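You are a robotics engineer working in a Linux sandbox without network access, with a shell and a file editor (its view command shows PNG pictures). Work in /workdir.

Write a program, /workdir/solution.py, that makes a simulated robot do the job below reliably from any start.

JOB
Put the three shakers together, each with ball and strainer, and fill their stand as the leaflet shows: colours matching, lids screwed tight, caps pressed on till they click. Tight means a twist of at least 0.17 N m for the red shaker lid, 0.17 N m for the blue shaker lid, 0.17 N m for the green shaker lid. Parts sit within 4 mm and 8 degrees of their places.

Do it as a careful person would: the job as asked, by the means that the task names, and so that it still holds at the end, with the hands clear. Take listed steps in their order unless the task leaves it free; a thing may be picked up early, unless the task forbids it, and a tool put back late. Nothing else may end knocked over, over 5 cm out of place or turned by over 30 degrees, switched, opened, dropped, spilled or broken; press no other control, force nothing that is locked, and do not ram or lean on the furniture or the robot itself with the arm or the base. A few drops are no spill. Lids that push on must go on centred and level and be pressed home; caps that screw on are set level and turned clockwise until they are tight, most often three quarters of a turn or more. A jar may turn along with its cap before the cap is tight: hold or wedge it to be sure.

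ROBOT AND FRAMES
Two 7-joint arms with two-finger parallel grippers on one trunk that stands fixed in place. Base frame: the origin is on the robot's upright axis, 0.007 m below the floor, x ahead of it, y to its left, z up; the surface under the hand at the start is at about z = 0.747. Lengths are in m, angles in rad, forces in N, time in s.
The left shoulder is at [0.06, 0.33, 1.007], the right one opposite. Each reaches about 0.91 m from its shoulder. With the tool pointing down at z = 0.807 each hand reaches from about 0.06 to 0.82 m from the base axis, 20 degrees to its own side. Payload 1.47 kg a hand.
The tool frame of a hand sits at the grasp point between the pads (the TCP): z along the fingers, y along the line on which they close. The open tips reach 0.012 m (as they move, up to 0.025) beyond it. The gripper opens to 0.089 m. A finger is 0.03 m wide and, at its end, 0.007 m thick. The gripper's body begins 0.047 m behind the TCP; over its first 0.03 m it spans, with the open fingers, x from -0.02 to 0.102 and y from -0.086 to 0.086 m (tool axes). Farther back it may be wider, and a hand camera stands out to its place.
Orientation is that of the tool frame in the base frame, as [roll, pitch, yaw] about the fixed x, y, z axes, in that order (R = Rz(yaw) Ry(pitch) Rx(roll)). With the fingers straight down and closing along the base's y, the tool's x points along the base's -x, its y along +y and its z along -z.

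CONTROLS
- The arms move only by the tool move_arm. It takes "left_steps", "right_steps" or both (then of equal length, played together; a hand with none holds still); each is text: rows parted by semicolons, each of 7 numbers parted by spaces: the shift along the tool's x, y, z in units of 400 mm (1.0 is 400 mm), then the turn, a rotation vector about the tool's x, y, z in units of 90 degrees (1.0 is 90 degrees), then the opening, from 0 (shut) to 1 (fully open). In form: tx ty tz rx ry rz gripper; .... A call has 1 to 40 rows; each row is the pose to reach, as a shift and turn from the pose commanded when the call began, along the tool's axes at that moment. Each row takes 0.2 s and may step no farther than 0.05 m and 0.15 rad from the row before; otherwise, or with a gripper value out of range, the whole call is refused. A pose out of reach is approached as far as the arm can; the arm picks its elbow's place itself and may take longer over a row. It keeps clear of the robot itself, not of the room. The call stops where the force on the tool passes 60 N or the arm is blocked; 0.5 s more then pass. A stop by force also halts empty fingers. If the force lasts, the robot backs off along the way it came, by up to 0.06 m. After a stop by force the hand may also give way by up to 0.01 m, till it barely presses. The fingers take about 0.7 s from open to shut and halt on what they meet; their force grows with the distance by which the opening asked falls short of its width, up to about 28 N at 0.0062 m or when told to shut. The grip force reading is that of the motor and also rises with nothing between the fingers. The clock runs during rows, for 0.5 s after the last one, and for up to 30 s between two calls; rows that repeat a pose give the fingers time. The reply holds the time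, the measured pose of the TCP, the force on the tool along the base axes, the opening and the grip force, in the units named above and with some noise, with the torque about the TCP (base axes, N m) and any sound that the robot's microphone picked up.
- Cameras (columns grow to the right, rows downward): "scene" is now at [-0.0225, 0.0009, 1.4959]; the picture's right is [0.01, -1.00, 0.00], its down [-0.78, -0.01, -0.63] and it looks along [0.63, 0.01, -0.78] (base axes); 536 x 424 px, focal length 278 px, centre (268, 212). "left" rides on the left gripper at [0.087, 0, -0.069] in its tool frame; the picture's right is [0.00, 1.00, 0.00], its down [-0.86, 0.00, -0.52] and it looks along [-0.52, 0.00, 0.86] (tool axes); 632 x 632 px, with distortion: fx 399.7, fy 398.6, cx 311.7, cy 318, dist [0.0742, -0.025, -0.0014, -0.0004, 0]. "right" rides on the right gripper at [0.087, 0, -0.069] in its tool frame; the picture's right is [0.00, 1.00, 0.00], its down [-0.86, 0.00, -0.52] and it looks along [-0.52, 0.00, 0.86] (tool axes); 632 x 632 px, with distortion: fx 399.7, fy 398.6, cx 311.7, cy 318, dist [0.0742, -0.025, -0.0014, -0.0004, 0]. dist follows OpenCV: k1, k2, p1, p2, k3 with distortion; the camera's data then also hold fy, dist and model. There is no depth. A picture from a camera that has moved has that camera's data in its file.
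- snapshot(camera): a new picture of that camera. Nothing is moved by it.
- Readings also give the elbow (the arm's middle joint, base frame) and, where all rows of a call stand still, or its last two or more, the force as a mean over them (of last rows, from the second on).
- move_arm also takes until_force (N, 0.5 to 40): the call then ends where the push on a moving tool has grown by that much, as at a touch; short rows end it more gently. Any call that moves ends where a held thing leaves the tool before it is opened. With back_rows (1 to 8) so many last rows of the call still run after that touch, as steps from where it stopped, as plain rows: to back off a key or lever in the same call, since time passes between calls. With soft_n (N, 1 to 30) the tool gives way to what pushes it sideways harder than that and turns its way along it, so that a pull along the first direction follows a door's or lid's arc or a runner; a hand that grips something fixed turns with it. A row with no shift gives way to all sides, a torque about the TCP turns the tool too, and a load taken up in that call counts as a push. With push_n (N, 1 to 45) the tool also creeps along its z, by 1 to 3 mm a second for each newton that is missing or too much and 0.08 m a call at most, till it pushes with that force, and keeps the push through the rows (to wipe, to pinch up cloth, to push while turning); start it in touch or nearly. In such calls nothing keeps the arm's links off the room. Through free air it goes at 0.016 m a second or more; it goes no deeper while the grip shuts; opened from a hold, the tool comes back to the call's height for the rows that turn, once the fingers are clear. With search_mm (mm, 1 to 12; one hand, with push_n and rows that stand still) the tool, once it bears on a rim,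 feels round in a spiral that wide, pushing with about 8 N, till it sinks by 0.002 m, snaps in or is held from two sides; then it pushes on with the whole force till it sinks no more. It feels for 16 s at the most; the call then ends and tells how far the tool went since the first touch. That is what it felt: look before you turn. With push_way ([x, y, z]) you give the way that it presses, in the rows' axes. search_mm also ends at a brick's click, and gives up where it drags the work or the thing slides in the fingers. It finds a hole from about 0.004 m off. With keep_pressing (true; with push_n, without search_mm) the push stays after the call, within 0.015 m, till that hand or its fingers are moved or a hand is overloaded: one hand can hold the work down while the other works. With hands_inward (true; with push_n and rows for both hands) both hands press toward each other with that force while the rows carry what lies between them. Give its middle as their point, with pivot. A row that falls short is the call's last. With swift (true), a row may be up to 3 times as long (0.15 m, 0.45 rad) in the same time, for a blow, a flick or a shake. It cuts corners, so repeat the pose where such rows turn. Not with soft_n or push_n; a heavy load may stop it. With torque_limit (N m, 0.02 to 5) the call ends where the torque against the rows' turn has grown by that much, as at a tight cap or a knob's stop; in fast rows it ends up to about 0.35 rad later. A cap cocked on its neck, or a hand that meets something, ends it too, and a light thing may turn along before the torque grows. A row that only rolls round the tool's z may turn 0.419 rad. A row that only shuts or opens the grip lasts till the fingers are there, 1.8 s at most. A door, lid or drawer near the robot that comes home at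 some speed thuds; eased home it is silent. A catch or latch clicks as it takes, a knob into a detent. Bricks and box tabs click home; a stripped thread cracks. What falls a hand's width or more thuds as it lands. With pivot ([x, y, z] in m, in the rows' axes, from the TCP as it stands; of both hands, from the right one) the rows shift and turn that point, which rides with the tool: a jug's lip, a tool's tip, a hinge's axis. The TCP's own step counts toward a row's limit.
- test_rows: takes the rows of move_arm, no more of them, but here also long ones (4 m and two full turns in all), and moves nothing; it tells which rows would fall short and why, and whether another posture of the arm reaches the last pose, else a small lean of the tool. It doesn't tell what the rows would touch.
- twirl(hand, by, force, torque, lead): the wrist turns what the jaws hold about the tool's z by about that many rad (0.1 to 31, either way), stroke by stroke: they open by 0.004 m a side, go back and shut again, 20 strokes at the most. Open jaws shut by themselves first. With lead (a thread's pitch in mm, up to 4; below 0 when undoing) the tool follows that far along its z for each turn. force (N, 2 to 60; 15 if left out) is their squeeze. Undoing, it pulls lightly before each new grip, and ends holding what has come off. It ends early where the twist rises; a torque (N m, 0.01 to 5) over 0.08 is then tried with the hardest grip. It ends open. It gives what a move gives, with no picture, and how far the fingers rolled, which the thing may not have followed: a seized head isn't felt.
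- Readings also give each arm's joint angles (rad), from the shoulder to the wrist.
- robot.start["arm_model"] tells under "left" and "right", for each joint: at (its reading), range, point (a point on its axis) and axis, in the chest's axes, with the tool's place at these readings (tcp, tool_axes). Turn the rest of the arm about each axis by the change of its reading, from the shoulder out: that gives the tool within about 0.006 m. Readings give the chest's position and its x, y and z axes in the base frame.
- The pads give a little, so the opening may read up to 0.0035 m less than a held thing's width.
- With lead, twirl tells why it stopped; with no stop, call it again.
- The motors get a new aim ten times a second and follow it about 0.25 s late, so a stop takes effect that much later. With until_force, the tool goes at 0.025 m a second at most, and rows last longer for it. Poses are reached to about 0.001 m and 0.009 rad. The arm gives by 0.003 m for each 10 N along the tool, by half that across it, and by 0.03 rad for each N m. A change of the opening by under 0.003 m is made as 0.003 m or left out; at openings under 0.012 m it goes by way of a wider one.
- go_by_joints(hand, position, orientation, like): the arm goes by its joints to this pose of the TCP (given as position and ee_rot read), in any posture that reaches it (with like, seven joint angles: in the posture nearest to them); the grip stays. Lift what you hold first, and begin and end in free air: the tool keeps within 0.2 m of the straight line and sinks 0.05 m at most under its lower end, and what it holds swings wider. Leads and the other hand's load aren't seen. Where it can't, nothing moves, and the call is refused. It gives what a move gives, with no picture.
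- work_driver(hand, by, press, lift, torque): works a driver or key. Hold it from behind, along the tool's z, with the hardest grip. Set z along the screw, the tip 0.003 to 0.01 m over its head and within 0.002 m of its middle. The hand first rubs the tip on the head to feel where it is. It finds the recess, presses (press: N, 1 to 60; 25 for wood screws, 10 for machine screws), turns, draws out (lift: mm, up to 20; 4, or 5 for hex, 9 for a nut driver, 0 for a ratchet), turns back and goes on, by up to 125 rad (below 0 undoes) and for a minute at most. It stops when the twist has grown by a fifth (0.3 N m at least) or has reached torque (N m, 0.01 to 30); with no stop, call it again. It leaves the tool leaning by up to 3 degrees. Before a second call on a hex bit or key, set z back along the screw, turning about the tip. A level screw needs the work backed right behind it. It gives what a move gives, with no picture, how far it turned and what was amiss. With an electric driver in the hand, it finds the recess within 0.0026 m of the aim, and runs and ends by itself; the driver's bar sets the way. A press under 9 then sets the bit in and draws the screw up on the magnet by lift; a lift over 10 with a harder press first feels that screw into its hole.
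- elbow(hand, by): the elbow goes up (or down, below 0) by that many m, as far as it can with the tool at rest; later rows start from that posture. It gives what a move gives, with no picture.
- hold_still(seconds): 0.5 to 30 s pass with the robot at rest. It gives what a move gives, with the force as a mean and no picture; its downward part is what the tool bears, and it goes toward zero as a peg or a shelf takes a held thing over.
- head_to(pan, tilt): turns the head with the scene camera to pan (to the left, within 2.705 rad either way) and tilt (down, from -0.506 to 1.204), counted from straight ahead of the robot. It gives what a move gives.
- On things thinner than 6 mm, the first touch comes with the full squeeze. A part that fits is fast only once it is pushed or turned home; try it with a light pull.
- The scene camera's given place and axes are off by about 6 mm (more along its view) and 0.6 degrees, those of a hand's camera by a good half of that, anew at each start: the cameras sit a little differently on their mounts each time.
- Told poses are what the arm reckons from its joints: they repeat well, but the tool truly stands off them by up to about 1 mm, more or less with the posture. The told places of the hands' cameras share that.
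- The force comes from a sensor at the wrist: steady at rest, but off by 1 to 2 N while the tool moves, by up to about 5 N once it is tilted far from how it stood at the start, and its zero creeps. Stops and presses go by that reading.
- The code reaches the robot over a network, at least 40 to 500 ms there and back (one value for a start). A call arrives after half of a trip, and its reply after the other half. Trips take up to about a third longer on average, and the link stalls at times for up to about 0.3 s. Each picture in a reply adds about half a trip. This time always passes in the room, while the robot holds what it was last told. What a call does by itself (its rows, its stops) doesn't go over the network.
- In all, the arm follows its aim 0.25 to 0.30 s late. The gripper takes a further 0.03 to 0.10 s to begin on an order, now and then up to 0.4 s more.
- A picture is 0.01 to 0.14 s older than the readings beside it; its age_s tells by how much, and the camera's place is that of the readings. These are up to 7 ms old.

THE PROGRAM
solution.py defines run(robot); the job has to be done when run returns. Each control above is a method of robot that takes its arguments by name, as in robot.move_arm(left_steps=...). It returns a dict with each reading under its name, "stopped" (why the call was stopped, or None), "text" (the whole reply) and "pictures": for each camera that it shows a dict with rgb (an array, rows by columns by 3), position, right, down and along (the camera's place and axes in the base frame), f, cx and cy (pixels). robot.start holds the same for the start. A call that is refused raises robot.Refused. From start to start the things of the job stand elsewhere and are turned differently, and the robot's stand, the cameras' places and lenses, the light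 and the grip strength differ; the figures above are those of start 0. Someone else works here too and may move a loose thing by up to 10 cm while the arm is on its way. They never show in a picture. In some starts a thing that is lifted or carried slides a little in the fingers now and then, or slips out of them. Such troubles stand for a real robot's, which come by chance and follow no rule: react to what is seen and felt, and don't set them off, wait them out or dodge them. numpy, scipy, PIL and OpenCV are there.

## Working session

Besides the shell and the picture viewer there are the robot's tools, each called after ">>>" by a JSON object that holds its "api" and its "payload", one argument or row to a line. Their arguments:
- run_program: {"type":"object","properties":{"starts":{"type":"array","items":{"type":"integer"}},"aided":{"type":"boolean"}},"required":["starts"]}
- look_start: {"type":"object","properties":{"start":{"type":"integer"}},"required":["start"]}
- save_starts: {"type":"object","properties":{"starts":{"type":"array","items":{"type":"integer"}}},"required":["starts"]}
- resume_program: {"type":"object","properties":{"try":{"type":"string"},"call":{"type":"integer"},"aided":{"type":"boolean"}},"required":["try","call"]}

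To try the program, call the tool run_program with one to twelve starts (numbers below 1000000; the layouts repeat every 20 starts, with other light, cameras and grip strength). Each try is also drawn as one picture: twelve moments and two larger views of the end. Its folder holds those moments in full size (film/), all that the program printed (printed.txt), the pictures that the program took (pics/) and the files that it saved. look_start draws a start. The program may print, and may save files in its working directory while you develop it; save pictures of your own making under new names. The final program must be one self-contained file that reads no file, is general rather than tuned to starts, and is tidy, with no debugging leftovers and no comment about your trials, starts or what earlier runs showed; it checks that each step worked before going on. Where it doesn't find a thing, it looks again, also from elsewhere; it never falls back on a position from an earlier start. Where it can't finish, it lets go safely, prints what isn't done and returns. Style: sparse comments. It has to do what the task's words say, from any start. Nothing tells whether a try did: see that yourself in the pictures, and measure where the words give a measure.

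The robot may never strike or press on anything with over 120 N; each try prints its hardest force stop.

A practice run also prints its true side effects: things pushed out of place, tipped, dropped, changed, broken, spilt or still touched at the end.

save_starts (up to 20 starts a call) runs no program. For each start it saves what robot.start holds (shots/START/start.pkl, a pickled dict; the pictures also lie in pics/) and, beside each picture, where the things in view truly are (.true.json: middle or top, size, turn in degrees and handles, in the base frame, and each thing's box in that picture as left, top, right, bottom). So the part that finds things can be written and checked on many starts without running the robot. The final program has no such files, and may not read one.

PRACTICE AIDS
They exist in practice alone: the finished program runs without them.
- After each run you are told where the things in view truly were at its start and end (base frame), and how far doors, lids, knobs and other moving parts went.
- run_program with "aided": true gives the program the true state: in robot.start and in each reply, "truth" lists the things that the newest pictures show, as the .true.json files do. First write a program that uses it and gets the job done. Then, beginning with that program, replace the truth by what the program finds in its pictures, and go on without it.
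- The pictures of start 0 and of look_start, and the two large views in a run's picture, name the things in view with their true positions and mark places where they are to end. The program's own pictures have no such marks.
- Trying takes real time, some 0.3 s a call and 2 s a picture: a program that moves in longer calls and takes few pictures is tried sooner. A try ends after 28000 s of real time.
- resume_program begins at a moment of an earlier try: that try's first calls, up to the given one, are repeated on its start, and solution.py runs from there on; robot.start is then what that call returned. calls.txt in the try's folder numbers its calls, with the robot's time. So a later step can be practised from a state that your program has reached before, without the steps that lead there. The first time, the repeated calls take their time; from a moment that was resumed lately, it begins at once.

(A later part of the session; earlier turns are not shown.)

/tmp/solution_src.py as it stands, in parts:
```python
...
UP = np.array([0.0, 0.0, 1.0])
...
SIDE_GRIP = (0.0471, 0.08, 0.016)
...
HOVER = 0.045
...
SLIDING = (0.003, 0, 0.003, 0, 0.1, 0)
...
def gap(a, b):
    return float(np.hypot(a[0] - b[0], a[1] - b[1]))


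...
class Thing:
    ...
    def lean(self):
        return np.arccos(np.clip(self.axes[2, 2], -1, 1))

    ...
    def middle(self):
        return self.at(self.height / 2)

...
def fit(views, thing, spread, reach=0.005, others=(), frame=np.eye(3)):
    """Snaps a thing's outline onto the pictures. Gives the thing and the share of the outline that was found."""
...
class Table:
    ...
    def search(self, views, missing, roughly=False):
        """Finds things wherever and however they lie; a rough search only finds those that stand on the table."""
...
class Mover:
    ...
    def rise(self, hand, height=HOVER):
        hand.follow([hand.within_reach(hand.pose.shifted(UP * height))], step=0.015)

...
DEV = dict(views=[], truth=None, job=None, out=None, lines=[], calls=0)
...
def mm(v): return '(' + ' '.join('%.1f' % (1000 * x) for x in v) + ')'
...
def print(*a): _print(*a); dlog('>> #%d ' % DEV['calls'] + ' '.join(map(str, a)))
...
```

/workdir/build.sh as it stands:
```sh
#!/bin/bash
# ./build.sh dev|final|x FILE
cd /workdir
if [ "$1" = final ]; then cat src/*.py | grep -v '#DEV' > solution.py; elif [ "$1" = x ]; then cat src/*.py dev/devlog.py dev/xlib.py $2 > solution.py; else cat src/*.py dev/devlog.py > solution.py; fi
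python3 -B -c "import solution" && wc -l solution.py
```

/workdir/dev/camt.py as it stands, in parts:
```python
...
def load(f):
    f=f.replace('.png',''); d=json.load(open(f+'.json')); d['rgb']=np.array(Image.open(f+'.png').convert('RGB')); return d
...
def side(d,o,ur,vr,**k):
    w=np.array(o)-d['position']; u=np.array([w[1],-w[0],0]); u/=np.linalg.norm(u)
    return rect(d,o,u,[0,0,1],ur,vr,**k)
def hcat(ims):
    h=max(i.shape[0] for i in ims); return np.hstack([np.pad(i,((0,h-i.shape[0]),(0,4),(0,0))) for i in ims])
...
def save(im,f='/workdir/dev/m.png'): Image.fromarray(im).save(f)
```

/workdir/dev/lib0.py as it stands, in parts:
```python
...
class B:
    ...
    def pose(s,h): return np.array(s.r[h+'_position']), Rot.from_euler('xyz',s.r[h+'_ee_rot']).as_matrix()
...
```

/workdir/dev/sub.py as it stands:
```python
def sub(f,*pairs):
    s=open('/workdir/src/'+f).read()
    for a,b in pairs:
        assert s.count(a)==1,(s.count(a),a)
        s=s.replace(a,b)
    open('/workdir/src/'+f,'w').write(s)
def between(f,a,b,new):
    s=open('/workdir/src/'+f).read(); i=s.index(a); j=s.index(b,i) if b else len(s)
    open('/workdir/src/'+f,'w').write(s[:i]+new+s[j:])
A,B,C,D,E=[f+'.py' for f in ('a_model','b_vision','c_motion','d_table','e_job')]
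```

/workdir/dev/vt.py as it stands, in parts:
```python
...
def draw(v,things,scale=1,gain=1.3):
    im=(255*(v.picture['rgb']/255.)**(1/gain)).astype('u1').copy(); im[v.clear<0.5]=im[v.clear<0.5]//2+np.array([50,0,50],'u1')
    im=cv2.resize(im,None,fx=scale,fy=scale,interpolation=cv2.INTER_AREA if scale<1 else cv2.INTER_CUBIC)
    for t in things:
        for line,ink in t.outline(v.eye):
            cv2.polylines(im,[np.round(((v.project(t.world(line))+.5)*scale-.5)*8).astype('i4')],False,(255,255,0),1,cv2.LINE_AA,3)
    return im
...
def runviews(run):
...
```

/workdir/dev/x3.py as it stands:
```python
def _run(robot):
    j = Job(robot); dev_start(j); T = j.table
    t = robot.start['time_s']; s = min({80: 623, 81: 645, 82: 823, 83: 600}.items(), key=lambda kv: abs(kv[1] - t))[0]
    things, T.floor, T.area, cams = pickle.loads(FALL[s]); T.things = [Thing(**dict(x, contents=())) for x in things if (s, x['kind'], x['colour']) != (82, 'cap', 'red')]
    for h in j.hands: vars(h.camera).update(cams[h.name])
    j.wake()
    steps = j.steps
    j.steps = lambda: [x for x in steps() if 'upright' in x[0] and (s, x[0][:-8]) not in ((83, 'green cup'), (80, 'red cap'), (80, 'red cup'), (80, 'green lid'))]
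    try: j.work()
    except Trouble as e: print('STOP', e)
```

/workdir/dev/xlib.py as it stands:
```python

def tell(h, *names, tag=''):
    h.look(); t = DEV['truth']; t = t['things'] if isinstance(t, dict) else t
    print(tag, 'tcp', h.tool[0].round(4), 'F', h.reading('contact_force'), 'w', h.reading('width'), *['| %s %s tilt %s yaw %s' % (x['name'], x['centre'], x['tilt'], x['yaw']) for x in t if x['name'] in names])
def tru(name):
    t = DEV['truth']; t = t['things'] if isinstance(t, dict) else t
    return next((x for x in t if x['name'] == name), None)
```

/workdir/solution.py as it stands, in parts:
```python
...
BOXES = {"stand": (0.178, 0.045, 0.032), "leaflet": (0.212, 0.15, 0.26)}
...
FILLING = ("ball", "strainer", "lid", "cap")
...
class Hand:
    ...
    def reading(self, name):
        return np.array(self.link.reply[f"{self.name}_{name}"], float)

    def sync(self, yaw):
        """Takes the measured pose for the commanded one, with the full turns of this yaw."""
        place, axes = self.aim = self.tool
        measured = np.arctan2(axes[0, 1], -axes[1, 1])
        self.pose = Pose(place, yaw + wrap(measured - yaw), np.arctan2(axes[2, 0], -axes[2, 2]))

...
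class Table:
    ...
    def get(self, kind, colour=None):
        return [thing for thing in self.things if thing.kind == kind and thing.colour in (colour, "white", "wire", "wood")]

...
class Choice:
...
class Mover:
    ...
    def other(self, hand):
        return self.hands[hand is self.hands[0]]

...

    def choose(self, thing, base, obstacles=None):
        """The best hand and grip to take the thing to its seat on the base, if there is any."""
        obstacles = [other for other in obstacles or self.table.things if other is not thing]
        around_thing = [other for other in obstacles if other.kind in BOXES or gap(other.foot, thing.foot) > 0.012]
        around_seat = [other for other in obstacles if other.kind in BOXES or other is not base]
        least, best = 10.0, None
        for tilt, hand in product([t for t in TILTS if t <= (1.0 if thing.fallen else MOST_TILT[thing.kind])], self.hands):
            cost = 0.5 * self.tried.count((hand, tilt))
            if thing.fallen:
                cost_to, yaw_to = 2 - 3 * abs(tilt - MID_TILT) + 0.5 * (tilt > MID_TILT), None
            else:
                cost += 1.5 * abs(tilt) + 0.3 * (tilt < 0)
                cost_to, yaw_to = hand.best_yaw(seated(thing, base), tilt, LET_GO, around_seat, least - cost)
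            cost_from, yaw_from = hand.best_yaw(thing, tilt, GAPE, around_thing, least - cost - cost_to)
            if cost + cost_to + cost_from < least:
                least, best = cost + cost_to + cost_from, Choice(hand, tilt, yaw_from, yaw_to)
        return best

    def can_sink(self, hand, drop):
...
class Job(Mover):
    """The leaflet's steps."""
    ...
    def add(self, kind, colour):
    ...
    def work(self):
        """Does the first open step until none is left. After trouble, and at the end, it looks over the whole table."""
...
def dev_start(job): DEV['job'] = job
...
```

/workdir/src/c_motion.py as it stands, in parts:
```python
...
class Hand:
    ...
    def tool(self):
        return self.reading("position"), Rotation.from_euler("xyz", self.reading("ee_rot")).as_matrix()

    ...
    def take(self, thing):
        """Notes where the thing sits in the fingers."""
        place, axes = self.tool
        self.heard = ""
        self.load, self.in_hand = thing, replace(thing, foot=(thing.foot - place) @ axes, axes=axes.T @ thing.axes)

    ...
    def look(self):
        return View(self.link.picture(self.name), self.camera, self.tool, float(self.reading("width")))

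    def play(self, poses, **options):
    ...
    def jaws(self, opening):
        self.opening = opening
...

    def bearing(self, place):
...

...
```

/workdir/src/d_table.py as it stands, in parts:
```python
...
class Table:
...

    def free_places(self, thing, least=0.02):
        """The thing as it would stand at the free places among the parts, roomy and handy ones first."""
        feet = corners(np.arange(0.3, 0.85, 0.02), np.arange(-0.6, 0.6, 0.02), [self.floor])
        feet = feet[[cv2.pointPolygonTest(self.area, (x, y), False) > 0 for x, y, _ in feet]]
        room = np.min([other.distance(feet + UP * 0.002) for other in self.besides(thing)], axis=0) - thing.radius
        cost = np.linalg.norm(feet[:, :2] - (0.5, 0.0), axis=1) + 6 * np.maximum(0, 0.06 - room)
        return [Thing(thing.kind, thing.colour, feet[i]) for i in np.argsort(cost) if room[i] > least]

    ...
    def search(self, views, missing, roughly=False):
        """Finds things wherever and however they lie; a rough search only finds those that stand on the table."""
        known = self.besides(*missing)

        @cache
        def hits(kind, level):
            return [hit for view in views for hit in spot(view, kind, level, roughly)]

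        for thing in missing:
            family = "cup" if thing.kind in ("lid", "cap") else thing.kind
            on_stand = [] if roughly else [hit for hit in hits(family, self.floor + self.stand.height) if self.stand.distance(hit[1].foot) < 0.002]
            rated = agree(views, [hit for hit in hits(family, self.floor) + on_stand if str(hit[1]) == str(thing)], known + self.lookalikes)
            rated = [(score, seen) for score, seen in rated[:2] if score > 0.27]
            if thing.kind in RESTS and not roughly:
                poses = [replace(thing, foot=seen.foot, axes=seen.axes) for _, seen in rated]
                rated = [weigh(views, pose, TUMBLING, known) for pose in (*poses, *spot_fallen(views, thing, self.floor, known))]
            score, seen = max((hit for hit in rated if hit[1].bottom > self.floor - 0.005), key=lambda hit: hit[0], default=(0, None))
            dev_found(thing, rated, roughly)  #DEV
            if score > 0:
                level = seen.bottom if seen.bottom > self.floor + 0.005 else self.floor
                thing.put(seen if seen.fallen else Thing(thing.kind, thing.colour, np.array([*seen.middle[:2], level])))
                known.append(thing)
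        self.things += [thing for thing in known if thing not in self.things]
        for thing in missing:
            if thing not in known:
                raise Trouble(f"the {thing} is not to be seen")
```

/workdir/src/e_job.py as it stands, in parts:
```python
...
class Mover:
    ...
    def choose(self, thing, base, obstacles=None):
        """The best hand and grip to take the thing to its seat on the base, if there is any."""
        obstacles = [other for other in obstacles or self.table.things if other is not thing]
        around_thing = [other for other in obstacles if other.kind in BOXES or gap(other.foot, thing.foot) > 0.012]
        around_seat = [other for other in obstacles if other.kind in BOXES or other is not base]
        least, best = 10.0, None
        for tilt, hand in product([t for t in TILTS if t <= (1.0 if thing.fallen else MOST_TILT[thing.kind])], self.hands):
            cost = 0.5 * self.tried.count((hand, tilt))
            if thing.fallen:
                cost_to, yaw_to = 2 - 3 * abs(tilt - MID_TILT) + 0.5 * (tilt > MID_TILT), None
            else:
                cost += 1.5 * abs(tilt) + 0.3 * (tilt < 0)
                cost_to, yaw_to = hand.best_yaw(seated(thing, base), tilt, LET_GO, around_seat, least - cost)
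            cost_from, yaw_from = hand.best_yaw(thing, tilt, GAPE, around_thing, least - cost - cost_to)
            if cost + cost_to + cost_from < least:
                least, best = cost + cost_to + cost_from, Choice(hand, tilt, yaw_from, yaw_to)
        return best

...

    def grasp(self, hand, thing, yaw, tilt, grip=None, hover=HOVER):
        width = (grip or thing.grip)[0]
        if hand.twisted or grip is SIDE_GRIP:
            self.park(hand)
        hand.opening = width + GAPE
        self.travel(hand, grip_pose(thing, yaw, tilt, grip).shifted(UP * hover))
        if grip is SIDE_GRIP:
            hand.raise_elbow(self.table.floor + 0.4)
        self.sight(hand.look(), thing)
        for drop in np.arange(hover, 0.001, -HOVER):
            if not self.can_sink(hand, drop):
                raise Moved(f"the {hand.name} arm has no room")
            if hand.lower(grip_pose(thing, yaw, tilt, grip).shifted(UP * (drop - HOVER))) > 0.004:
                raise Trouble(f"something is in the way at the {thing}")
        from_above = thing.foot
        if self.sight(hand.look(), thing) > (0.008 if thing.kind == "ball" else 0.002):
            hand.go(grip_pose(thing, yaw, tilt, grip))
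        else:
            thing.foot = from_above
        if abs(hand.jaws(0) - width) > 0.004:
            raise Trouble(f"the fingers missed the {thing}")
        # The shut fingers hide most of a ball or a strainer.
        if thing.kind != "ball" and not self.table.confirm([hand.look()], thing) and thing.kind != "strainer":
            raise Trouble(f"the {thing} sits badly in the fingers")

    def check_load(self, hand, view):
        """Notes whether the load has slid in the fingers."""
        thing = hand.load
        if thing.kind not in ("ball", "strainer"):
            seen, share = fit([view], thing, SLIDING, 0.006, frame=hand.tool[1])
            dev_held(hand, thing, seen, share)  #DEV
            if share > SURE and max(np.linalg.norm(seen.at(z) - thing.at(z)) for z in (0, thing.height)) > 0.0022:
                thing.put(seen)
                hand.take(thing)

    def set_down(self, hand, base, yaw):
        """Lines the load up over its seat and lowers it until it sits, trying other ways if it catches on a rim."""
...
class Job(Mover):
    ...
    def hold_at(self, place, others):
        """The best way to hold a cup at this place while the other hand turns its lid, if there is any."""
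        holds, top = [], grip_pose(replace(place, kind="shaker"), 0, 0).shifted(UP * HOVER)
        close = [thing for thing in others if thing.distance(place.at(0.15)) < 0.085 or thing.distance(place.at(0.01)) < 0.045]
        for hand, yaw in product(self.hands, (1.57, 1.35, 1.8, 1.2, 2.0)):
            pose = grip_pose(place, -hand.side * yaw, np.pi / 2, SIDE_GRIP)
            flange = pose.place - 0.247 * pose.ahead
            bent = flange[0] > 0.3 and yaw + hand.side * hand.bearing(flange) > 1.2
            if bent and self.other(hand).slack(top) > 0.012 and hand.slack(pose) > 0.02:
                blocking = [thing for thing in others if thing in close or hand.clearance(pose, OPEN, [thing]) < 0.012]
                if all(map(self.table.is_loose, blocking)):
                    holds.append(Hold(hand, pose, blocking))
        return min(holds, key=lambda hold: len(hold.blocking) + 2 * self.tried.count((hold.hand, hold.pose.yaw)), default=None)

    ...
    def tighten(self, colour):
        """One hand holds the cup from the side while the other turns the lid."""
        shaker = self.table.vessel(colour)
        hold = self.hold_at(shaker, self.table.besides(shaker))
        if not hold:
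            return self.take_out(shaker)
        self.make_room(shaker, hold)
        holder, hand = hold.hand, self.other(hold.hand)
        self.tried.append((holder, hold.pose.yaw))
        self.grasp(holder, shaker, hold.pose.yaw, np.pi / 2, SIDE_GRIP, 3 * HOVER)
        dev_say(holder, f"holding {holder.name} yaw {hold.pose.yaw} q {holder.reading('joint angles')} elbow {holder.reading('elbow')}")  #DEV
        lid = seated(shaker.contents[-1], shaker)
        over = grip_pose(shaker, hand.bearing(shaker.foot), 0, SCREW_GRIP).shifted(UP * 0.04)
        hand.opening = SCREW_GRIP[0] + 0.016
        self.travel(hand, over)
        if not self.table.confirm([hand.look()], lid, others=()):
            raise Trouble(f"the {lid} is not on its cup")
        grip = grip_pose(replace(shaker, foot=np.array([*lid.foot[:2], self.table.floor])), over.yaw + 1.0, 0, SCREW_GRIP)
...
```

>>> {"api": "run_program", "payload": {
  "starts": [5,7],
  "aided": true
}}

```text
start 5: the program ran to its end; ended at 1285 s after 534 calls; force stops 0; side effects: none; picture: runs/035_start5/film.png
truly, at the start (base frame, m): shaker stand middle [0.695, -0.055, 0.76], turned -91.0 degrees; red shaker cup middle [0.84, 0.035, 0.821], turned -50.0 degrees; whisk ball middle [0.446, 0.091, 0.761], turned 89.0 degrees; strainer middle [0.57, -0.139, 0.754], turned 35.0 degrees; blue shaker cup middle [0.541, 0.11, 0.821], turned -40.0 degrees; whisk ball middle [0.659, 0.25, 0.761], turned -135.0 degrees; strainer middle [0.575, 0.25, 0.754], turned 74.0 degrees; green shaker cup middle [0.647, 0.335, 0.821], turned -6.0 degrees; whisk ball middle [0.452, 0.294, 0.761], turned 79.0 degrees; strainer middle [0.491, -0.219, 0.754], turned -173.0 degrees; whey tub middle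 [0.529, -0.043, 0.786], turned 118.0 degrees; red shaker lid middle [0.66, -0.427, 0.765], turned -35.0 degrees; red spout cap middle [0.471, -0.149, 0.753], turned 12.0 degrees; blue shaker lid middle [0.544, -0.311, 0.765], turned -35.0 degrees; blue spout cap middle [0.482, -0.439, 0.753], turned -157.0 degrees; green shaker lid middle [0.66, -0.305, 0.765], turned 152.0 degrees
truly, at the end (base frame, m): shaker stand middle [0.695, -0.055, 0.76], turned -91.0 degrees; red shaker cup middle [0.696, 0.08, 0.83], turned -55.0 degrees; whisk ball middle [0.445, 0.089, 0.761], turned 90.0 degrees; strainer middle [0.57, -0.139, 0.754], turned 35.0 degrees; blue shaker cup middle [0.695, -0.01, 0.83], turned -95.0 degrees; whisk ball middle [0.659, 0.25, 0.761], turned -135.0 degrees; strainer middle [0.575, 0.25, 0.754], turned 74.0 degrees; green shaker cup middle [0.695, -0.1, 0.83], turned -41.0 degrees; whisk ball middle [0.541, 0.473, 0.761], turned -163.0 degrees; strainer middle [0.491, -0.219, 0.754], turned -173.0 degrees; whey tub middle [0.529, -0.043, 0.786], turned 118.0 degrees; red shaker lid middle [0.66, -0.427, 0.765], turned -35.0 degrees; red spout cap middle [0.471, -0.149, 0.753], turned 12.0 degrees; blue shaker lid middle [0.544, -0.311, 0.765], turned -35.0 degrees; blue spout cap middle [0.482, -0.439, 0.753], turned -157.0 degrees; green shaker lid middle [0.66, -0.305, 0.765], turned 152.0 degrees
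the blue cup slipped out of the fingers
drop h 0.19 v 0.0 lane 0.38 from [0.48 0.3 ] rolled -0.14 aside 0.122
the left arm fell short
the left arm fell short
something is in the way at the ball
something is in the way at the ball
something is in the way at the ball

start 7: the program ran to its end; ended at 1078 s after 488 calls; force stops 0; side effects: sk ball1 on the floor; picture: runs/035_start7/film.png
truly, at the start (base frame, m): shaker stand middle [0.734, 0.118, 0.758], turned -87.0 degrees; red shaker cup middle [0.637, 0.041, 0.82], turned -172.0 degrees; whisk ball middle [0.572, 0.361, 0.759], turned 85.0 degrees; strainer middle [0.628, 0.149, 0.753], turned 110.0 degrees; blue shaker cup middle [0.655, 0.349, 0.82], turned -176.0 degrees; whisk ball middle [0.5, 0.242, 0.759], turned 100.0 degrees; strainer middle [0.529, 0.108, 0.753], turned -7.0 degrees; green shaker cup middle [0.647, 0.46, 0.82], turned 152.0 degrees; whisk ball middle [0.496, 0.346, 0.759], turned 90.0 degrees; strainer middle [0.484, -0.027, 0.753], turned -73.0 degrees; whey tub middle [0.616, -0.038, 0.784], turned 15.0 degrees; red shaker lid middle [0.645, -0.252, 0.763], turned -153.0 degrees; red spout cap middle [0.477, 0.043, 0.751], turned -80.0 degrees; blue shaker lid middle [0.588, -0.131, 0.763], turned 15.0 degrees; blue spout cap middle [0.444, -0.208, 0.751], turned 94.0 degrees; green shaker lid middle [0.73, -0.138, 0.763], turned -109.0 degrees
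truly, at the end (base frame, m): shaker stand middle [0.734, 0.118, 0.758], turned -87.0 degrees; red shaker cup middle [0.728, 0.253, 0.828], turned 173.0 degrees; whisk ball middle [0.481, 0.176, 0.759], turned 140.0 degrees; strainer middle [0.649, 0.137, 0.753], turned 109.0 degrees; blue shaker cup middle [0.733, 0.163, 0.828], turned 168.0 degrees; whisk ball middle [-0.081, 0.325, 0.019], turned -180.0 degrees; strainer middle [0.574, -0.005, 0.753], turned 8.0 degrees; green shaker cup middle [0.736, 0.073, 0.828], turned 85.0 degrees; whisk ball middle [0.615, 0.158, 0.76], turned -63.0 degrees; strainer middle [0.484, -0.027, 0.753], turned -73.0 degrees; whey tub middle [0.616, -0.038, 0.784], turned 15.0 degrees; red shaker lid middle [0.645, -0.252, 0.763], turned -153.0 degrees; red spout cap middle [0.477, 0.043, 0.751], turned -80.0 degrees; blue shaker lid middle [0.588, -0.131, 0.763], turned 15.0 degrees; blue spout cap middle [0.444, -0.208, 0.751], turned 94.0 degrees; green shaker lid middle [0.73, -0.138, 0.763], turned -109.0 degrees
drop h 0.19 v 0.0 lane 0.32 from [0.52 0.18] rolled -0.026 aside -0.005
drop h 0.04 v 0.17 lane 0.3 from [0.56 0.22] rolled 0.172 aside 0.071
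drop h 0.19 v 0.06 lane 0.3 from [0.56 0.22] rolled -0.038 aside -0.073
drop h 0.19 v 0.1 lane 0.32 from [0.56 0.2 ] rolled -0.018 aside -0.066
drop h 0.19 v 0.17 lane 0.3 from [0.54 0.22] rolled 0.009 aside -0.008
the ball is not to be seen; looking again
drop h 0.19 v 0.06 lane 0.32 from [0.56 0.2 ] rolled -0.052 aside 0.064
```

```bash
cd /workdir && for s in 5 7; do echo == $s; grep -v "seen .* cup\|seen stand\|held\|set above" runs/035_start$s/log.txt | cut -c1-210 | tail -48; done
```

```text
== 5
red cup [0.84  0.035] -> stand [0.697 0.08 ] left t0.8 y-0.4 -0.4 |#49 116s
green cup [0.647 0.336] -> stand [ 0.694 -0.1  ] left t0.8 y0.0 -0.6 |#65 166s
blue cup [0.541 0.11 ] -> stand [ 0.696 -0.009] left t0.4 y-0.4 -0.9 |#81 198s
>> #88 the blue cup slipped out of the fingers
   #139 stock ball d(-0.0 -0.5 0.0) q0.57
   #139 found blue cup 185.70 [0.411 0.14  0.767] l1.57 y2.9 | 109.10 [0.411 0.14  0.767] l1.61 y-0.2
stand up blue cup [0.411 0.14  0.767] lean 1.57 left t0.4 y-0.2 |#139 328s
   aside [0.52 0.16] y0.2 t-0.94 lean 0.23 above -0.1 |#152 372s
   #202 stock ball d(-0.0 0.1 0.0) q0.59
   #202 stock ball d(-0.0 1.0 0.0) q0.59
   #202 found blue cup 394.55 [0.523 0.159 0.822] l0.00 y2.7 | -15.00 [ 0.542 -0.258  0.77 ] l1.61 y-1.5
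blue cup [0.523 0.159] -> stand [ 0.696 -0.01 ] left t0.4 y-0.4 -0.9 |#202 488s
   #221 seen ball d(-1.2 -1.0 0.0) lean0.0 q0.91 err(-1.4 0.0 0.6) tt0
   #223 seen ball d(-2.9 0.1 0.0) lean0.0 q0.78 err(-4.2 0.1 0.6) tt0
   ! #227 ['heard: thud']
   #275 found ball 0.51 [0.543 0.475 0.762] l0.00 y0.0
>> #275 drop h 0.19 v 0.0 lane 0.38 from [0.48 0.3 ] rolled -0.14 aside 0.122
>> #277 the left arm fell short
   #325 stock ball d(0.0 1.0 0.0) q0.50
>> #327 the left arm fell short
   #375 stock ball d(-0.0 -0.5 0.0) q0.53
   #378 seen ball d(-2.6 -4.2 0.0) lean0.0 q0.66 err(-1.1 -2.1 0.6) tt116
>> #379 something is in the way at the ball
   #427 stock ball d(2.2 3.0 0.0) q0.52
   #430 seen ball d(-1.4 -3.1 0.0) lean0.0 q0.79 err(-0.2 -2.1 0.6) tt116
>> #433 something is in the way at the ball
   #481 stock ball d(1.1 3.0 0.0) q0.55
   #484 seen ball d(-1.4 -3.1 0.0) lean0.0 q0.78 err(-0.5 -2.2 0.6) tt116
>> #486 something is in the way at the ball
   #534 stock ball d(1.6 3.5 0.0) q0.53
cpu 74
== 7
   #270 found strainer 144.60 [0.65  0.136 0.754] l0.06 y-0.1 | -15.00 [0.194 0.05  0.754] l0.00 y-2.5
   #270 found ball 0.40 [0.614 0.158 0.76 ] l0.00 y0.0
>> #270 drop h 0.19 v 0.06 lane 0.3 from [0.56 0.22] rolled -0.038 aside -0.073
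   #273 seen ball d(1.2 2.0 0.0) lean0.0 q0.89 err(-0.2 0.6 1.2) tt0
   #275 seen ball d(-2.9 -1.0 0.0) lean0.0 q0.74 err(-3.1 -0.4 1.2) tt0
   ! #279 ['heard: thud']
   #327 stock red cup d(0.6 0.2 -0.1) q0.48
   #327 stock blue cup d(0.1 -0.2 0.4) q0.58
   #327 stock green cup d(-0.1 0.0 0.2) q0.52
   #327 stock ball d(1.5 -0.5 0.0) q0.32
   #327 stock ball d(0.2 1.0 0.0) q0.50
   #327 found ball 0.53 [0.558 0.192 0.76 ] l0.00 y0.0 | 0.37 [0.615 0.159 0.76 ] l0.00 y0.0
   #327 found ball 0.37 [0.615 0.159 0.76 ] l0.00 y0.0
>> #327 drop h 0.19 v 0.1 lane 0.32 from [0.56 0.2 ] rolled -0.018 aside -0.066
   #330 seen ball d(1.3 3.0 0.0) lean0.0 q0.88 err(-0.4 -0.4 1.2) tt0
   #332 seen ball d(-2.9 -0.1 0.0) lean0.0 q0.65 err(-3.3 -0.5 1.2) tt0
   ! #336 ['heard: thud']
   #384 stock red cup d(0.2 0.1 -0.2) q0.54
   #384 stock blue cup d(0.0 0.1 0.3) q0.58
   #384 stock green cup d(0.1 0.1 0.3) q0.53
   #384 stock ball d(0.5 -1.0 0.0) q0.49
   #384 stock ball d(-0.0 -0.6 0.0) q0.31
   #384 found ball 0.45 [0.55  0.225 0.76 ] l0.00 y0.0 | 0.40 [0.615 0.158 0.76 ] l0.00 y0.0
   #384 found ball 0.40 [0.615 0.158 0.76 ] l0.00 y0.0
>> #384 drop h 0.19 v 0.17 lane 0.3 from [0.54 0.22] rolled 0.009 aside -0.008
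   #387 seen ball d(-2.4 -0.1 0.0) lean0.0 q0.91 err(-0.2 -0.6 0.2) tt64
   #389 seen ball d(-2.9 -0.2 0.0) lean0.0 q0.82 err(-3.1 -0.8 0.2) tt64
   ! #393 ['heard: thud']
   ! #394 ['heard: thud, thud']
   #442 stock red cup d(-0.2 -0.1 0.4) q0.55
   #442 stock green cup d(-0.1 -0.1 0.3) q0.50
   #442 stock strainer d(-0.7 -1.2 -0.2) q0.02
   #442 stock ball d(0.0 0.0 0.0) q0.00
   #442 stock ball d(-1.0 -0.0 0.0) q0.34
   #442 found strainer 207.35 [ 0.575 -0.005  0.756] l0.05 y0.8 | -8.10 [ 0.578 -0.003  0.746] l2.48 y0.7
   #442 found ball 0.47 [0.482 0.174 0.76 ] l0.00 y0.0 | 0.40 [0.614 0.158 0.76 ] l0.00 y0.0
   #442 found ball 0.40 [0.614 0.158 0.76 ] l0.00 y0.0
   #442 found ball 
>> #442 the ball is not to be seen; looking again
   #488 stock blue cup d(0.2 0.4 -0.8) q0.60
   #488 stock green cup d(0.1 0.1 -0.2) q0.53
   #488 stock ball d(0.0 0.0 0.0) q0.00
   #488 stock ball d(0.0 0.0 0.0) q0.00
   #488 found ball 0.50 [0.482 0.174 0.76 ] l0.00 y0.0 | 0.35 [ 0.71  -0.693  0.76 ] l0.00 y0.0
   #488 found ball 0.35 [ 0.71  -0.693  0.76 ] l0.00 y0.0 | 0.32 [0.613 0.158 0.76 ] l0.00 y0.0
   #488 found ball 0.32 [0.613 0.158 0.76 ] l0.00 y0.0
>> #488 drop h 0.19 v 0.06 lane 0.32 from [0.56 0.2 ] rolled -0.052 aside 0.064
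cpu 95
```

```bash
cd /workdir/dev && cat > t32.py <<'E'
from vt import *
V=runviews('035_start5'); W=runviews('034_start104')
k=[k for k,m in W.meta.items() if m['hand']=='right' and m['tool'][0][1]<-.65][:2]
ims=[draw(V[378],[],0.75),cv2.resize(cv2.imread('/workdir/runs/035_start5/film/00_0s.png')[...,::-1],None,fx=1,fy=1)[:474]]+[draw(W[k[0]],[t for _,t in W[k[0]].fits],0.75)]
ims=[cv2.resize(np.ascontiguousarray(i),(int(i.shape[1]*474/i.shape[0]),474)) for i in ims]
save(hcat(ims),'/workdir/dev/m.png')
E
python3 t32.py
```

```text
(no output)
```

View /workdir/dev/m.png

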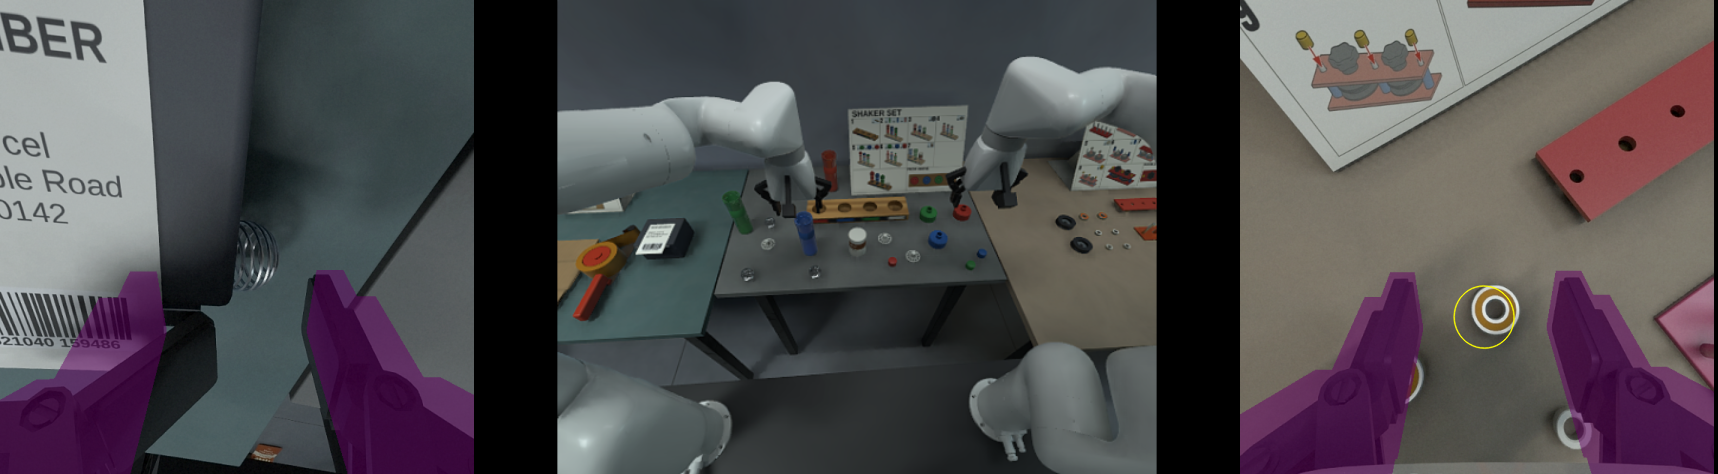

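```bash
cd /workdir/dev && cat show.py; grep -h "   held" ../runs/0{24,33,34}_*/log.txt | awk '{print}' | python3 -c "
import sys,re
for l in sys.stdin:
    m=re.search(r'd\((\S+) (\S+) (\S+)\) lean(\S+) q(\S+)',l); x,y,z,le,q=map(float,m.groups())
    if abs(z)>2.5 or le>2.5 or q<.55: print(l.strip()[:110])
"; python3 show.py 034_start106:449:1.6 034_start106:452:1.6
```

```text
"""show.py RUN:call[:pad] ... -> crops of the last fit in those views"""
from vt import *
ims=[];R={}
for a in sys.argv[1:]:
    r,c,*p=a.split(':'); r=r if '_' in r else '*_start'+r
    if r not in R: R[r]=runviews(sorted(glob.glob('/workdir/runs/'+r))[-1].split('/')[-1])
    v=R[r][int(c)]
    if p==['0'] or not v.fits: ims.append(cv2.resize(draw(v,[],1),(400,400),interpolation=cv2.INTER_AREA)); continue
    t=v.fits[-1][1]; oth=[o for o in v.things if not(o.kind==t.kind and gap(o.foot,t.foot)<.02)]
    ims.append(crope(v,t,400,float(p[0]) if p else 1.5,others=oth,reach=.002))
grid(ims,3)
held #445 tub d(-0.4 0.0 -0.4) lean0.4 q0.30 err(1.7 0.3 0.6) tt0
held #585 tub d(-0.7 -0.0 -0.3) lean0.1 q0.47 err(-0.5 0.5 0.8) tt0
held #111 blue cup d(-1.2 -0.0 -0.3) lean0.5 q0.54 err(-0.0 0.4 0.6) tt1
held #525 tub d(-2.6 0.0 0.5) lean1.4 q0.47 err(-1.6 -1.3 0.7) tt0
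held #531 tub d(-0.2 0.0 -0.0) lean0.4 q0.43 err(-1.7 -1.2 -0.2) tt2
held #537 tub d(0.2 0.0 0.2) lean0.3 q0.43 err(-2.0 -0.9 0.5) tt2
held #543 tub d(-0.8 -0.0 0.5) lean1.0 q0.47 err(-1.8 -1.0 0.6) tt1
held #427 green cup d(2.2 0.0 0.2) lean0.4 q0.54 err(1.8 0.6 7.2) tt0
held #555 green cap d(0.4 -0.0 0.5) lean2.6 q0.94
held #578 tub d(-1.4 0.0 -0.2) lean0.6 q0.53 err(-0.8 -1.1 0.2) tt0
held #439 red cap d(-0.2 -0.0 -1.3) lean4.2 q1.00 err(-0.2 -1.3 -0.4) tt0
held #467 blue cap d(-0.6 0.0 -1.9) lean3.9 q0.91 err(-0.2 -1.2 0.6) tt0
held #517 tub d(-5.1 0.0 -2.3) lean3.0 q0.70 err(-2.0 -3.1 -0.4) tt0
held #529 tub d(-9.1 -0.0 1.3) lean7.9 q0.77 err(-4.3 -4.5 0.4) tt3
held #535 tub d(-3.8 -0.0 -0.9) lean2.7 q0.67 err(-5.3 -5.5 -1.1) tt11
held #617 tub d(1.9 -0.0 -0.3) lean1.6 q0.50 err(0.1 1.1 1.9) tt0
held #559 tub d(-1.1 -0.0 -0.3) lean0.8 q0.53 err(1.0 -1.1 1.7) tt0
held #92 blue cup d(-1.7 0.0 -0.0) lean0.7 q0.53 err(-0.2 0.7 0.7) tt0
held #349 blue shaker d(-3.4 -0.0 0.9) lean2.6 q0.63 err(0.8 0.2 1.7) tt0
held #355 blue shaker d(-0.2 -0.0 0.6) lean0.7 q0.52 err(0.8 -0.1 2.3) tt2
held #93 blue cup d(-1.5 -0.0 -1.5) lean0.3 q0.54
held #452 blue shaker d(-7.0 0.0 0.4) lean4.2 q0.29
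held #604 green shaker d(-1.7 -0.0 -0.6) lean0.4 q0.51
held #648 blue cap d(0.9 0.0 -2.9) lean1.8 q0.97
held #92 blue cup d(-0.2 0.0 -0.0) lean0.3 q0.54
held #463 blue cap d(0.6 -0.0 -0.2) lean2.9 q1.00
held #657 tub d(0.5 0.0 2.6) lean0.3 q0.74
```

View /workdir/dev/m.png

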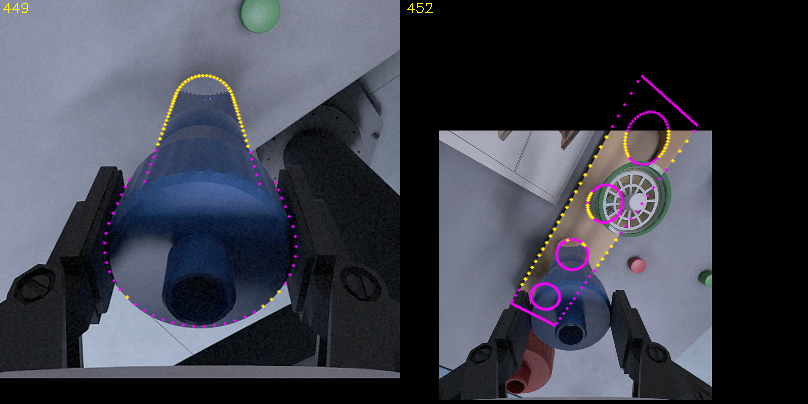

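```bash
cd /workdir/dev && cat > t33.py <<'E'
from vt import *
import os
n=0
for d in sorted(glob.glob('/workdir/runs/0[23][34]_start*/dev.pkl')):
    r=d.split('/')[-2]
    if r.startswith('023'): continue
    V=runviews(r)
    for k,m in V.meta.items():
        for tag,t in m['fits']:
            if tag!='held': continue
            v=V[k]; t=Thing(**t); n+=1
            res=[fit([v],replace(t,foot=t.foot-UP*s),SLIDING,0.006,frame=v.tool[1]) for s in (0,.008,.016,.024)]
            i=max(range(4),key=lambda i:res[i][1])
            if (res[i][1]>res[0][1]+.03 and abs(res[i][0].middle[2]-res[0][0].middle[2])>.002) or abs(res[0][0].foot[2]-t.foot[2])>.003:
                print(r,k,t,' | '.join('%s l%.0f q%.2f'%(mm(a.foot-t.foot),np.degrees(a.lean),q) for a,q in res))
            del V[k]
print(n)
E
OMP_NUM_THREADS=1 python3 t33.py
```

```text
024_start62 514 blue cap (0.3 -0.1 0.3) l1 q0.89 | (0.2 -0.1 -5.1) l8 q0.89 | (0.1 -0.1 -9.0) l13 q0.92 | (-0.2 0.0 -10.5) l13 q0.95
024_start66 473 blue cap (0.2 0.1 -0.3) l1 q0.86 | (0.0 0.0 -5.1) l7 q0.91 | (0.0 0.0 -8.8) l12 q0.92 | (-1.4 -0.9 -23.6) l5 q0.66
024_start67 458 blue cap (0.1 -0.0 -0.8) l1 q0.76 | (-0.0 0.0 -4.9) l5 q0.86 | (-1.0 0.2 -18.2) l3 q0.73 | (-1.3 0.3 -23.6) l5 q0.72
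024_start67 501 green cap (-0.2 0.1 0.0) l1 q0.82 | (-0.7 0.2 -3.0) l4 q0.88 | (-0.9 0.3 -4.6) l7 q0.80 | (-4.4 1.7 -24.3) l11 q0.17
024_start68 427 green cup (1.7 1.4 0.2) l0 q0.54 | (0.6 0.5 -5.8) l0 q0.83 | (-1.4 -1.1 -16.4) l1 q0.50 | (-2.8 -2.2 -21.4) l3 q0.37
024_start69 547 tub (-1.4 -1.6 -0.2) l2 q0.58 | (3.0 3.3 -8.8) l3 q0.63 | (-0.2 -0.2 -12.8) l1 q0.45 | (2.8 3.0 -21.4) l2 q0.50
034_start106 452 blue shaker (-4.0 5.8 0.4) l4 q0.29 | (-5.2 7.6 -11.1) l7 q0.40 | (-3.1 4.5 -23.0) l1 q0.53 | (-3.5 5.0 -23.1) l1 q0.53
034_start107 453 blue cap (-0.2 0.0 -0.5) l2 q0.79 | (-0.4 0.1 -4.7) l1 q0.82 | (-0.8 0.2 -14.0) l1 q0.89 | (-1.0 0.3 -22.9) l3 q0.71
034_start107 497 green cap (-0.6 0.2 -0.3) l0 q0.83 | (-1.0 0.4 -3.8) l5 q0.89 | (-4.8 1.8 -20.6) l13 q0.62 | (-1.7 0.6 -26.5) l1 q0.28
326
```

```bash
cd /workdir/dev && cat > e41.py <<'E'
from sub import *
sub(E,('''            seen, share = fit([view], thing, SLIDING, 0.006, frame=hand.tool[1])
''','''            fits = [fit([view], replace(thing, foot=thing.foot - UP * slide), SLIDING, 0.006, frame=hand.tool[1])
                    for slide in (0, 0.008, 0.016, 0.024)]
            seen, share = max(fits, key=lambda result: result[1] + 0.18 * (result is fits[0]))
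'''),
('''        obstacles = [other for other in obstacles or self.table.things if other is not thing]
''','''        obstacles = [other for other in obstacles or self.table.things if other is not thing] + self.table.unknown(thing)
'''),
('''        width = (grip or thing.grip)[0]
        if hand.twisted or grip is SIDE_GRIP:
''','''        width = (grip or thing.grip)[0]
        hover = 3 * HOVER if grip is SIDE_GRIP or self.table.unknown(thing) else HOVER
        if hand.twisted or grip is SIDE_GRIP:
'''),
('def grasp(self, hand, thing, yaw, tilt, grip=None, hover=HOVER):','def grasp(self, hand, thing, yaw, tilt, grip=None):'),
('SIDE_GRIP, 3 * HOVER)','SIDE_GRIP)'),
('''        hand.take(thing)
        self.rise(hand)
        self.set_down''','''        hand.take(thing)
        self.rise(hand, 3 * HOVER if self.table.unknown(thing) else HOVER)
        self.set_down'''))
sub(D,('''    def free_places(self''','''    def unknown(self, thing):
        """A block that stands for what may lie beyond a part that has strayed far to a side."""
        if abs(thing.foot[1]) < 0.3 or cv2.pointPolygonTest(self.area, tuple(thing.foot[:2]), True) > -0.11:
            return []
        return [Thing("stand", "wood", thing.foot + (0, np.sign(thing.foot[1]) * (thing.radius + 0.058), 0.05))]

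    def free_places(self'''),
('''            rated = [(score, seen) for score, seen in rated[:2] if score > 0.27]
''','''            rated = [(score, seen) for score, seen in rated if score > 0.27 and (roughly or gap(seen.foot, thing.foot) < 0.65)][:2]
'''))
E
python3 e41.py; cat t27.py | head -30; grep -n "^37[4-9]\|^27[3-7]" ../runs/035_start5/calls.txt; cat mkx3.sh
```

```text
from vt import *
import types
def state(s):
    r=types.SimpleNamespace(start=pickle.load(open('../shots/1/start.pkl','rb'))); j=Job(r); T=j.table
    things, T.floor, T.area, cams = pickle.load(open(f'fall{s}.pkl','rb')); T.things=[Thing(**dict(x,contents=())) for x in things]; return j,T
if __name__=='__main__':
  for s in (80,81,82,83):
    j,T=state(s)
    for t in T.things[2:]:
        if t.fallen:
            c=j.choose(t,t); c0=j.choose(t,t,T.things[:2])
            if not c:
                print(s,t,t.middle.round(2),'dir %.1f'%np.arctan2(t.axes[1,2],t.axes[0,2]),'alone:',c0 and (c0.hand.name,c0.tilt,[(str(o),round(float(k),3)) for o in T.besides(t) if (k:=c0.hand.clearance(grip_pose(t,c0.yaw_from,c0.tilt),t.grip[0]+GAPE,[o]))<.006]))
273:273 658.5 s move_arm
274:274 660.5 s go_by_joints
275:275 661.7 s move_arm
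276:276 672.2 s move_arm
277:277 675.1 s move_arm
374:374 908.8 s go_by_joints
375:375 910.0 s move_arm
376:376 918.5 s move_arm
377:377 919.7 s move_arm
378:378 919.9 s snapshot
379:379 921.4 s move_arm
cd /workdir/dev; python3 -c "print('FALL=',{s:open(f'fall{s}.pkl','rb').read() for s in (80,81,82,83)})" > /tmp/x3.py; cat x3.py >> /tmp/x3.py; cd ..; ./build.sh x /tmp/x3.py
```

```bash
cd /workdir/dev && cat > e42.py <<'E'
from sub import *
sub(E,('''    def choose(self, thing, base, obstacles=None):''','''    def choose(self, thing, base, obstacles=None, wary=True):'''),
(''' if other is not thing] + self.table.unknown(thing)
        around_thing = [other for other in obstacles if other.kind in BOXES or gap(other.foot, thing.foot) > 0.012]
''',''' if other is not thing]
        unknown = self.table.unknown(thing) if wary else []
        around_thing = [other for other in obstacles + unknown if other.kind in BOXES or gap(other.foot, thing.foot) > 0.012]
'''),
('''Choice(hand, tilt, yaw_from, yaw_to)
        return best
''','''Choice(hand, tilt, yaw_from, yaw_to)
        return self.choose(thing, base, obstacles, False) if unknown and not best else best
'''))
E
python3 e42.py
cat > mkres.py <<'E'
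"""mkres.py RUN call [extra.py] -> solution.py that goes on with the job from that call (state of the first view after it)"""
import pickle,sys,os
run,call=sys.argv[1],int(sys.argv[2]); D=pickle.load(open(f'/workdir/runs/{run}/dev.pkl','rb'))
m=next((v for v in D['views'] if v['call']>call),D['views'][-1])
blob=pickle.dumps((m['things'],m['floor'],D['area'],D['cams']))
s=f'''
STATE={blob!r}
def restore(robot):
    job = Job(robot); dev_start(job); T = job.table
    things, T.floor, T.area, cams = pickle.loads(STATE); T.things = [Thing(**t) for t in things]; T.ready = True
    for t in T.things:
        t.contents = tuple(Thing(k, dict(ball='wire', strainer='white').get(k, t.colour), t.foot, fast=k == 'cap' or (k == 'lid' and t.kind != 'loose shaker')) for k in FILLING[:len(t.contents)])
    for h in job.hands: vars(h.camera).update(cams[h.name]); h.opening = float(h.reading('width')); h.sync(0.0)
    return job
def _run(robot):
    job = restore(robot); job.work(); print('done')
'''+(open(sys.argv[3]).read() if len(sys.argv)>3 else '')
open('/tmp/xr.py','w').write(s); os.system('cd /workdir; ./build.sh x /tmp/xr.py')
E
cat > x6.py <<'E'
def _run(robot):
    job = restore(robot)
    job.add('ball', 'red'); print('done')
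E
python3 mkres.py 035_start5 275 x6.py
```

```text
1737 solution.py
```

>>> {"api": "resume_program", "payload": {
  "try": "035_start5",
  "call": 275,
  "aided": true
}}

```text
start 5: the program ran to its end; ended at 703 s after 19 calls; force stops 0; side effects: none; picture: runs/036_start5/film.png
truly, at the start (base frame, m): shaker stand middle [0.695, -0.055, 0.76], turned -91.0 degrees; red shaker cup middle [0.84, 0.035, 0.821], turned -50.0 degrees; whisk ball middle [0.446, 0.091, 0.761], turned 89.0 degrees; strainer middle [0.57, -0.139, 0.754], turned 35.0 degrees; blue shaker cup middle [0.541, 0.11, 0.821], turned -40.0 degrees; whisk ball middle [0.659, 0.25, 0.761], turned -135.0 degrees; strainer middle [0.575, 0.25, 0.754], turned 74.0 degrees; green shaker cup middle [0.647, 0.335, 0.821], turned -6.0 degrees; whisk ball middle [0.452, 0.294, 0.761], turned 79.0 degrees; strainer middle [0.491, -0.219, 0.754], turned -173.0 degrees; whey tub middle [0.529, -0.043, 0.786], turned 118.0 degrees; red shaker lid middle [0.66, -0.427, 0.765], turned -35.0 degrees; red spout cap middle [0.471, -0.149, 0.753], turned 12.0 degrees; blue shaker lid middle [0.544, -0.311, 0.765], turned -35.0 degrees; blue spout cap middle [0.482, -0.439, 0.753], turned -157.0 degrees; green shaker lid middle [0.66, -0.305, 0.765], turned 152.0 degrees
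truly, at the end (base frame, m): shaker stand middle [0.695, -0.055, 0.76], turned -91.0 degrees; red shaker cup middle [0.697, 0.081, 0.829], turned -55.0 degrees; whisk ball middle [0.445, 0.089, 0.761], turned 90.0 degrees; strainer middle [0.57, -0.139, 0.754], turned 35.0 degrees; blue shaker cup middle [0.695, -0.01, 0.83], turned -95.0 degrees; whisk ball middle [0.659, 0.25, 0.761], turned -135.0 degrees; strainer middle [0.575, 0.25, 0.754], turned 74.0 degrees; green shaker cup middle [0.695, -0.1, 0.83], turned -41.0 degrees; whisk ball middle [0.696, 0.079, 0.773], turned -141.0 degrees; strainer middle [0.491, -0.219, 0.754], turned -173.0 degrees; whey tub middle [0.529, -0.043, 0.786], turned 118.0 degrees; red shaker lid middle [0.66, -0.427, 0.765], turned -35.0 degrees; red spout cap middle [0.471, -0.149, 0.753], turned 12.0 degrees; blue shaker lid middle [0.544, -0.311, 0.765], turned -35.0 degrees; blue spout cap middle [0.482, -0.439, 0.753], turned -157.0 degrees; green shaker lid middle [0.66, -0.305, 0.765], turned 152.0 degrees
done
```

```bash
cd /workdir/dev && grep -h "holding\|twirl" ../runs/034_start107/log.txt | cut -c1-150; cat > x7.py <<'E'
def _run(robot):
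    job = restore(robot)
    holder = max(job.hands, key=lambda h: h.pose.tilt); hand = job.other(holder); holder.opening = 0
    hand.sync(hand.roll + hand.bearing(hand.pose.place))
    def yaws():
        hand.look(); t = DEV['truth']; t = t['things'] if isinstance(t, dict) else t
        return [(x['name'][-3:], x['yaw'], x['centre'][2]) for x in t if x['name'] in ('red shaker lid', 'red shaker cup')]
    print('q7', hand.roll, yaws())
    hand.jaws(0)
    for i in range(14):
        hand.play([replace(hand.pose, yaw=hand.pose.yaw + 0.012)] * 4)
        print(i, round(float(hand.pose.yaw), 3), hand.reading('torque')[2], yaws() if i % 3 == 1 else '')
    hand.jaws(0.08)
E
python3 mkres.py 034_start107 253 x7.py
```

```text
holding left yaw -1.57 q [ 2.389 -1.295 -2.039  2.093  1.045  0.606 -2.677] elbow [0.3031 0.4929 1.064 ] |#233 445s
   twirl the twist at the wrist rose to the torque asked for 9.233 dz -5.1 |#239 495s
holding left yaw -1.57 q [ 2.395 -1.302 -2.037  2.082  1.03   0.607 -2.662] elbow [0.304  0.492  1.0621] |#312 640s
   twirl the twist at the wrist rose to the torque asked for 9.076 dz -3.7 |#318 690s
holding left yaw -1.8 q [ 2.594 -1.164 -2.238  1.881  0.927  0.969 -2.505] elbow [0.322  0.4421 1.093 ] |#388 829s
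   twirl the twist at the wrist rose to the torque asked for 9.268 dz -4.5 |#394 879s
1747 solution.py
```

```bash
cd /workdir/dev && python3 mkres.py 034_start107 239 x7.py
```

```text
1747 solution.py
```

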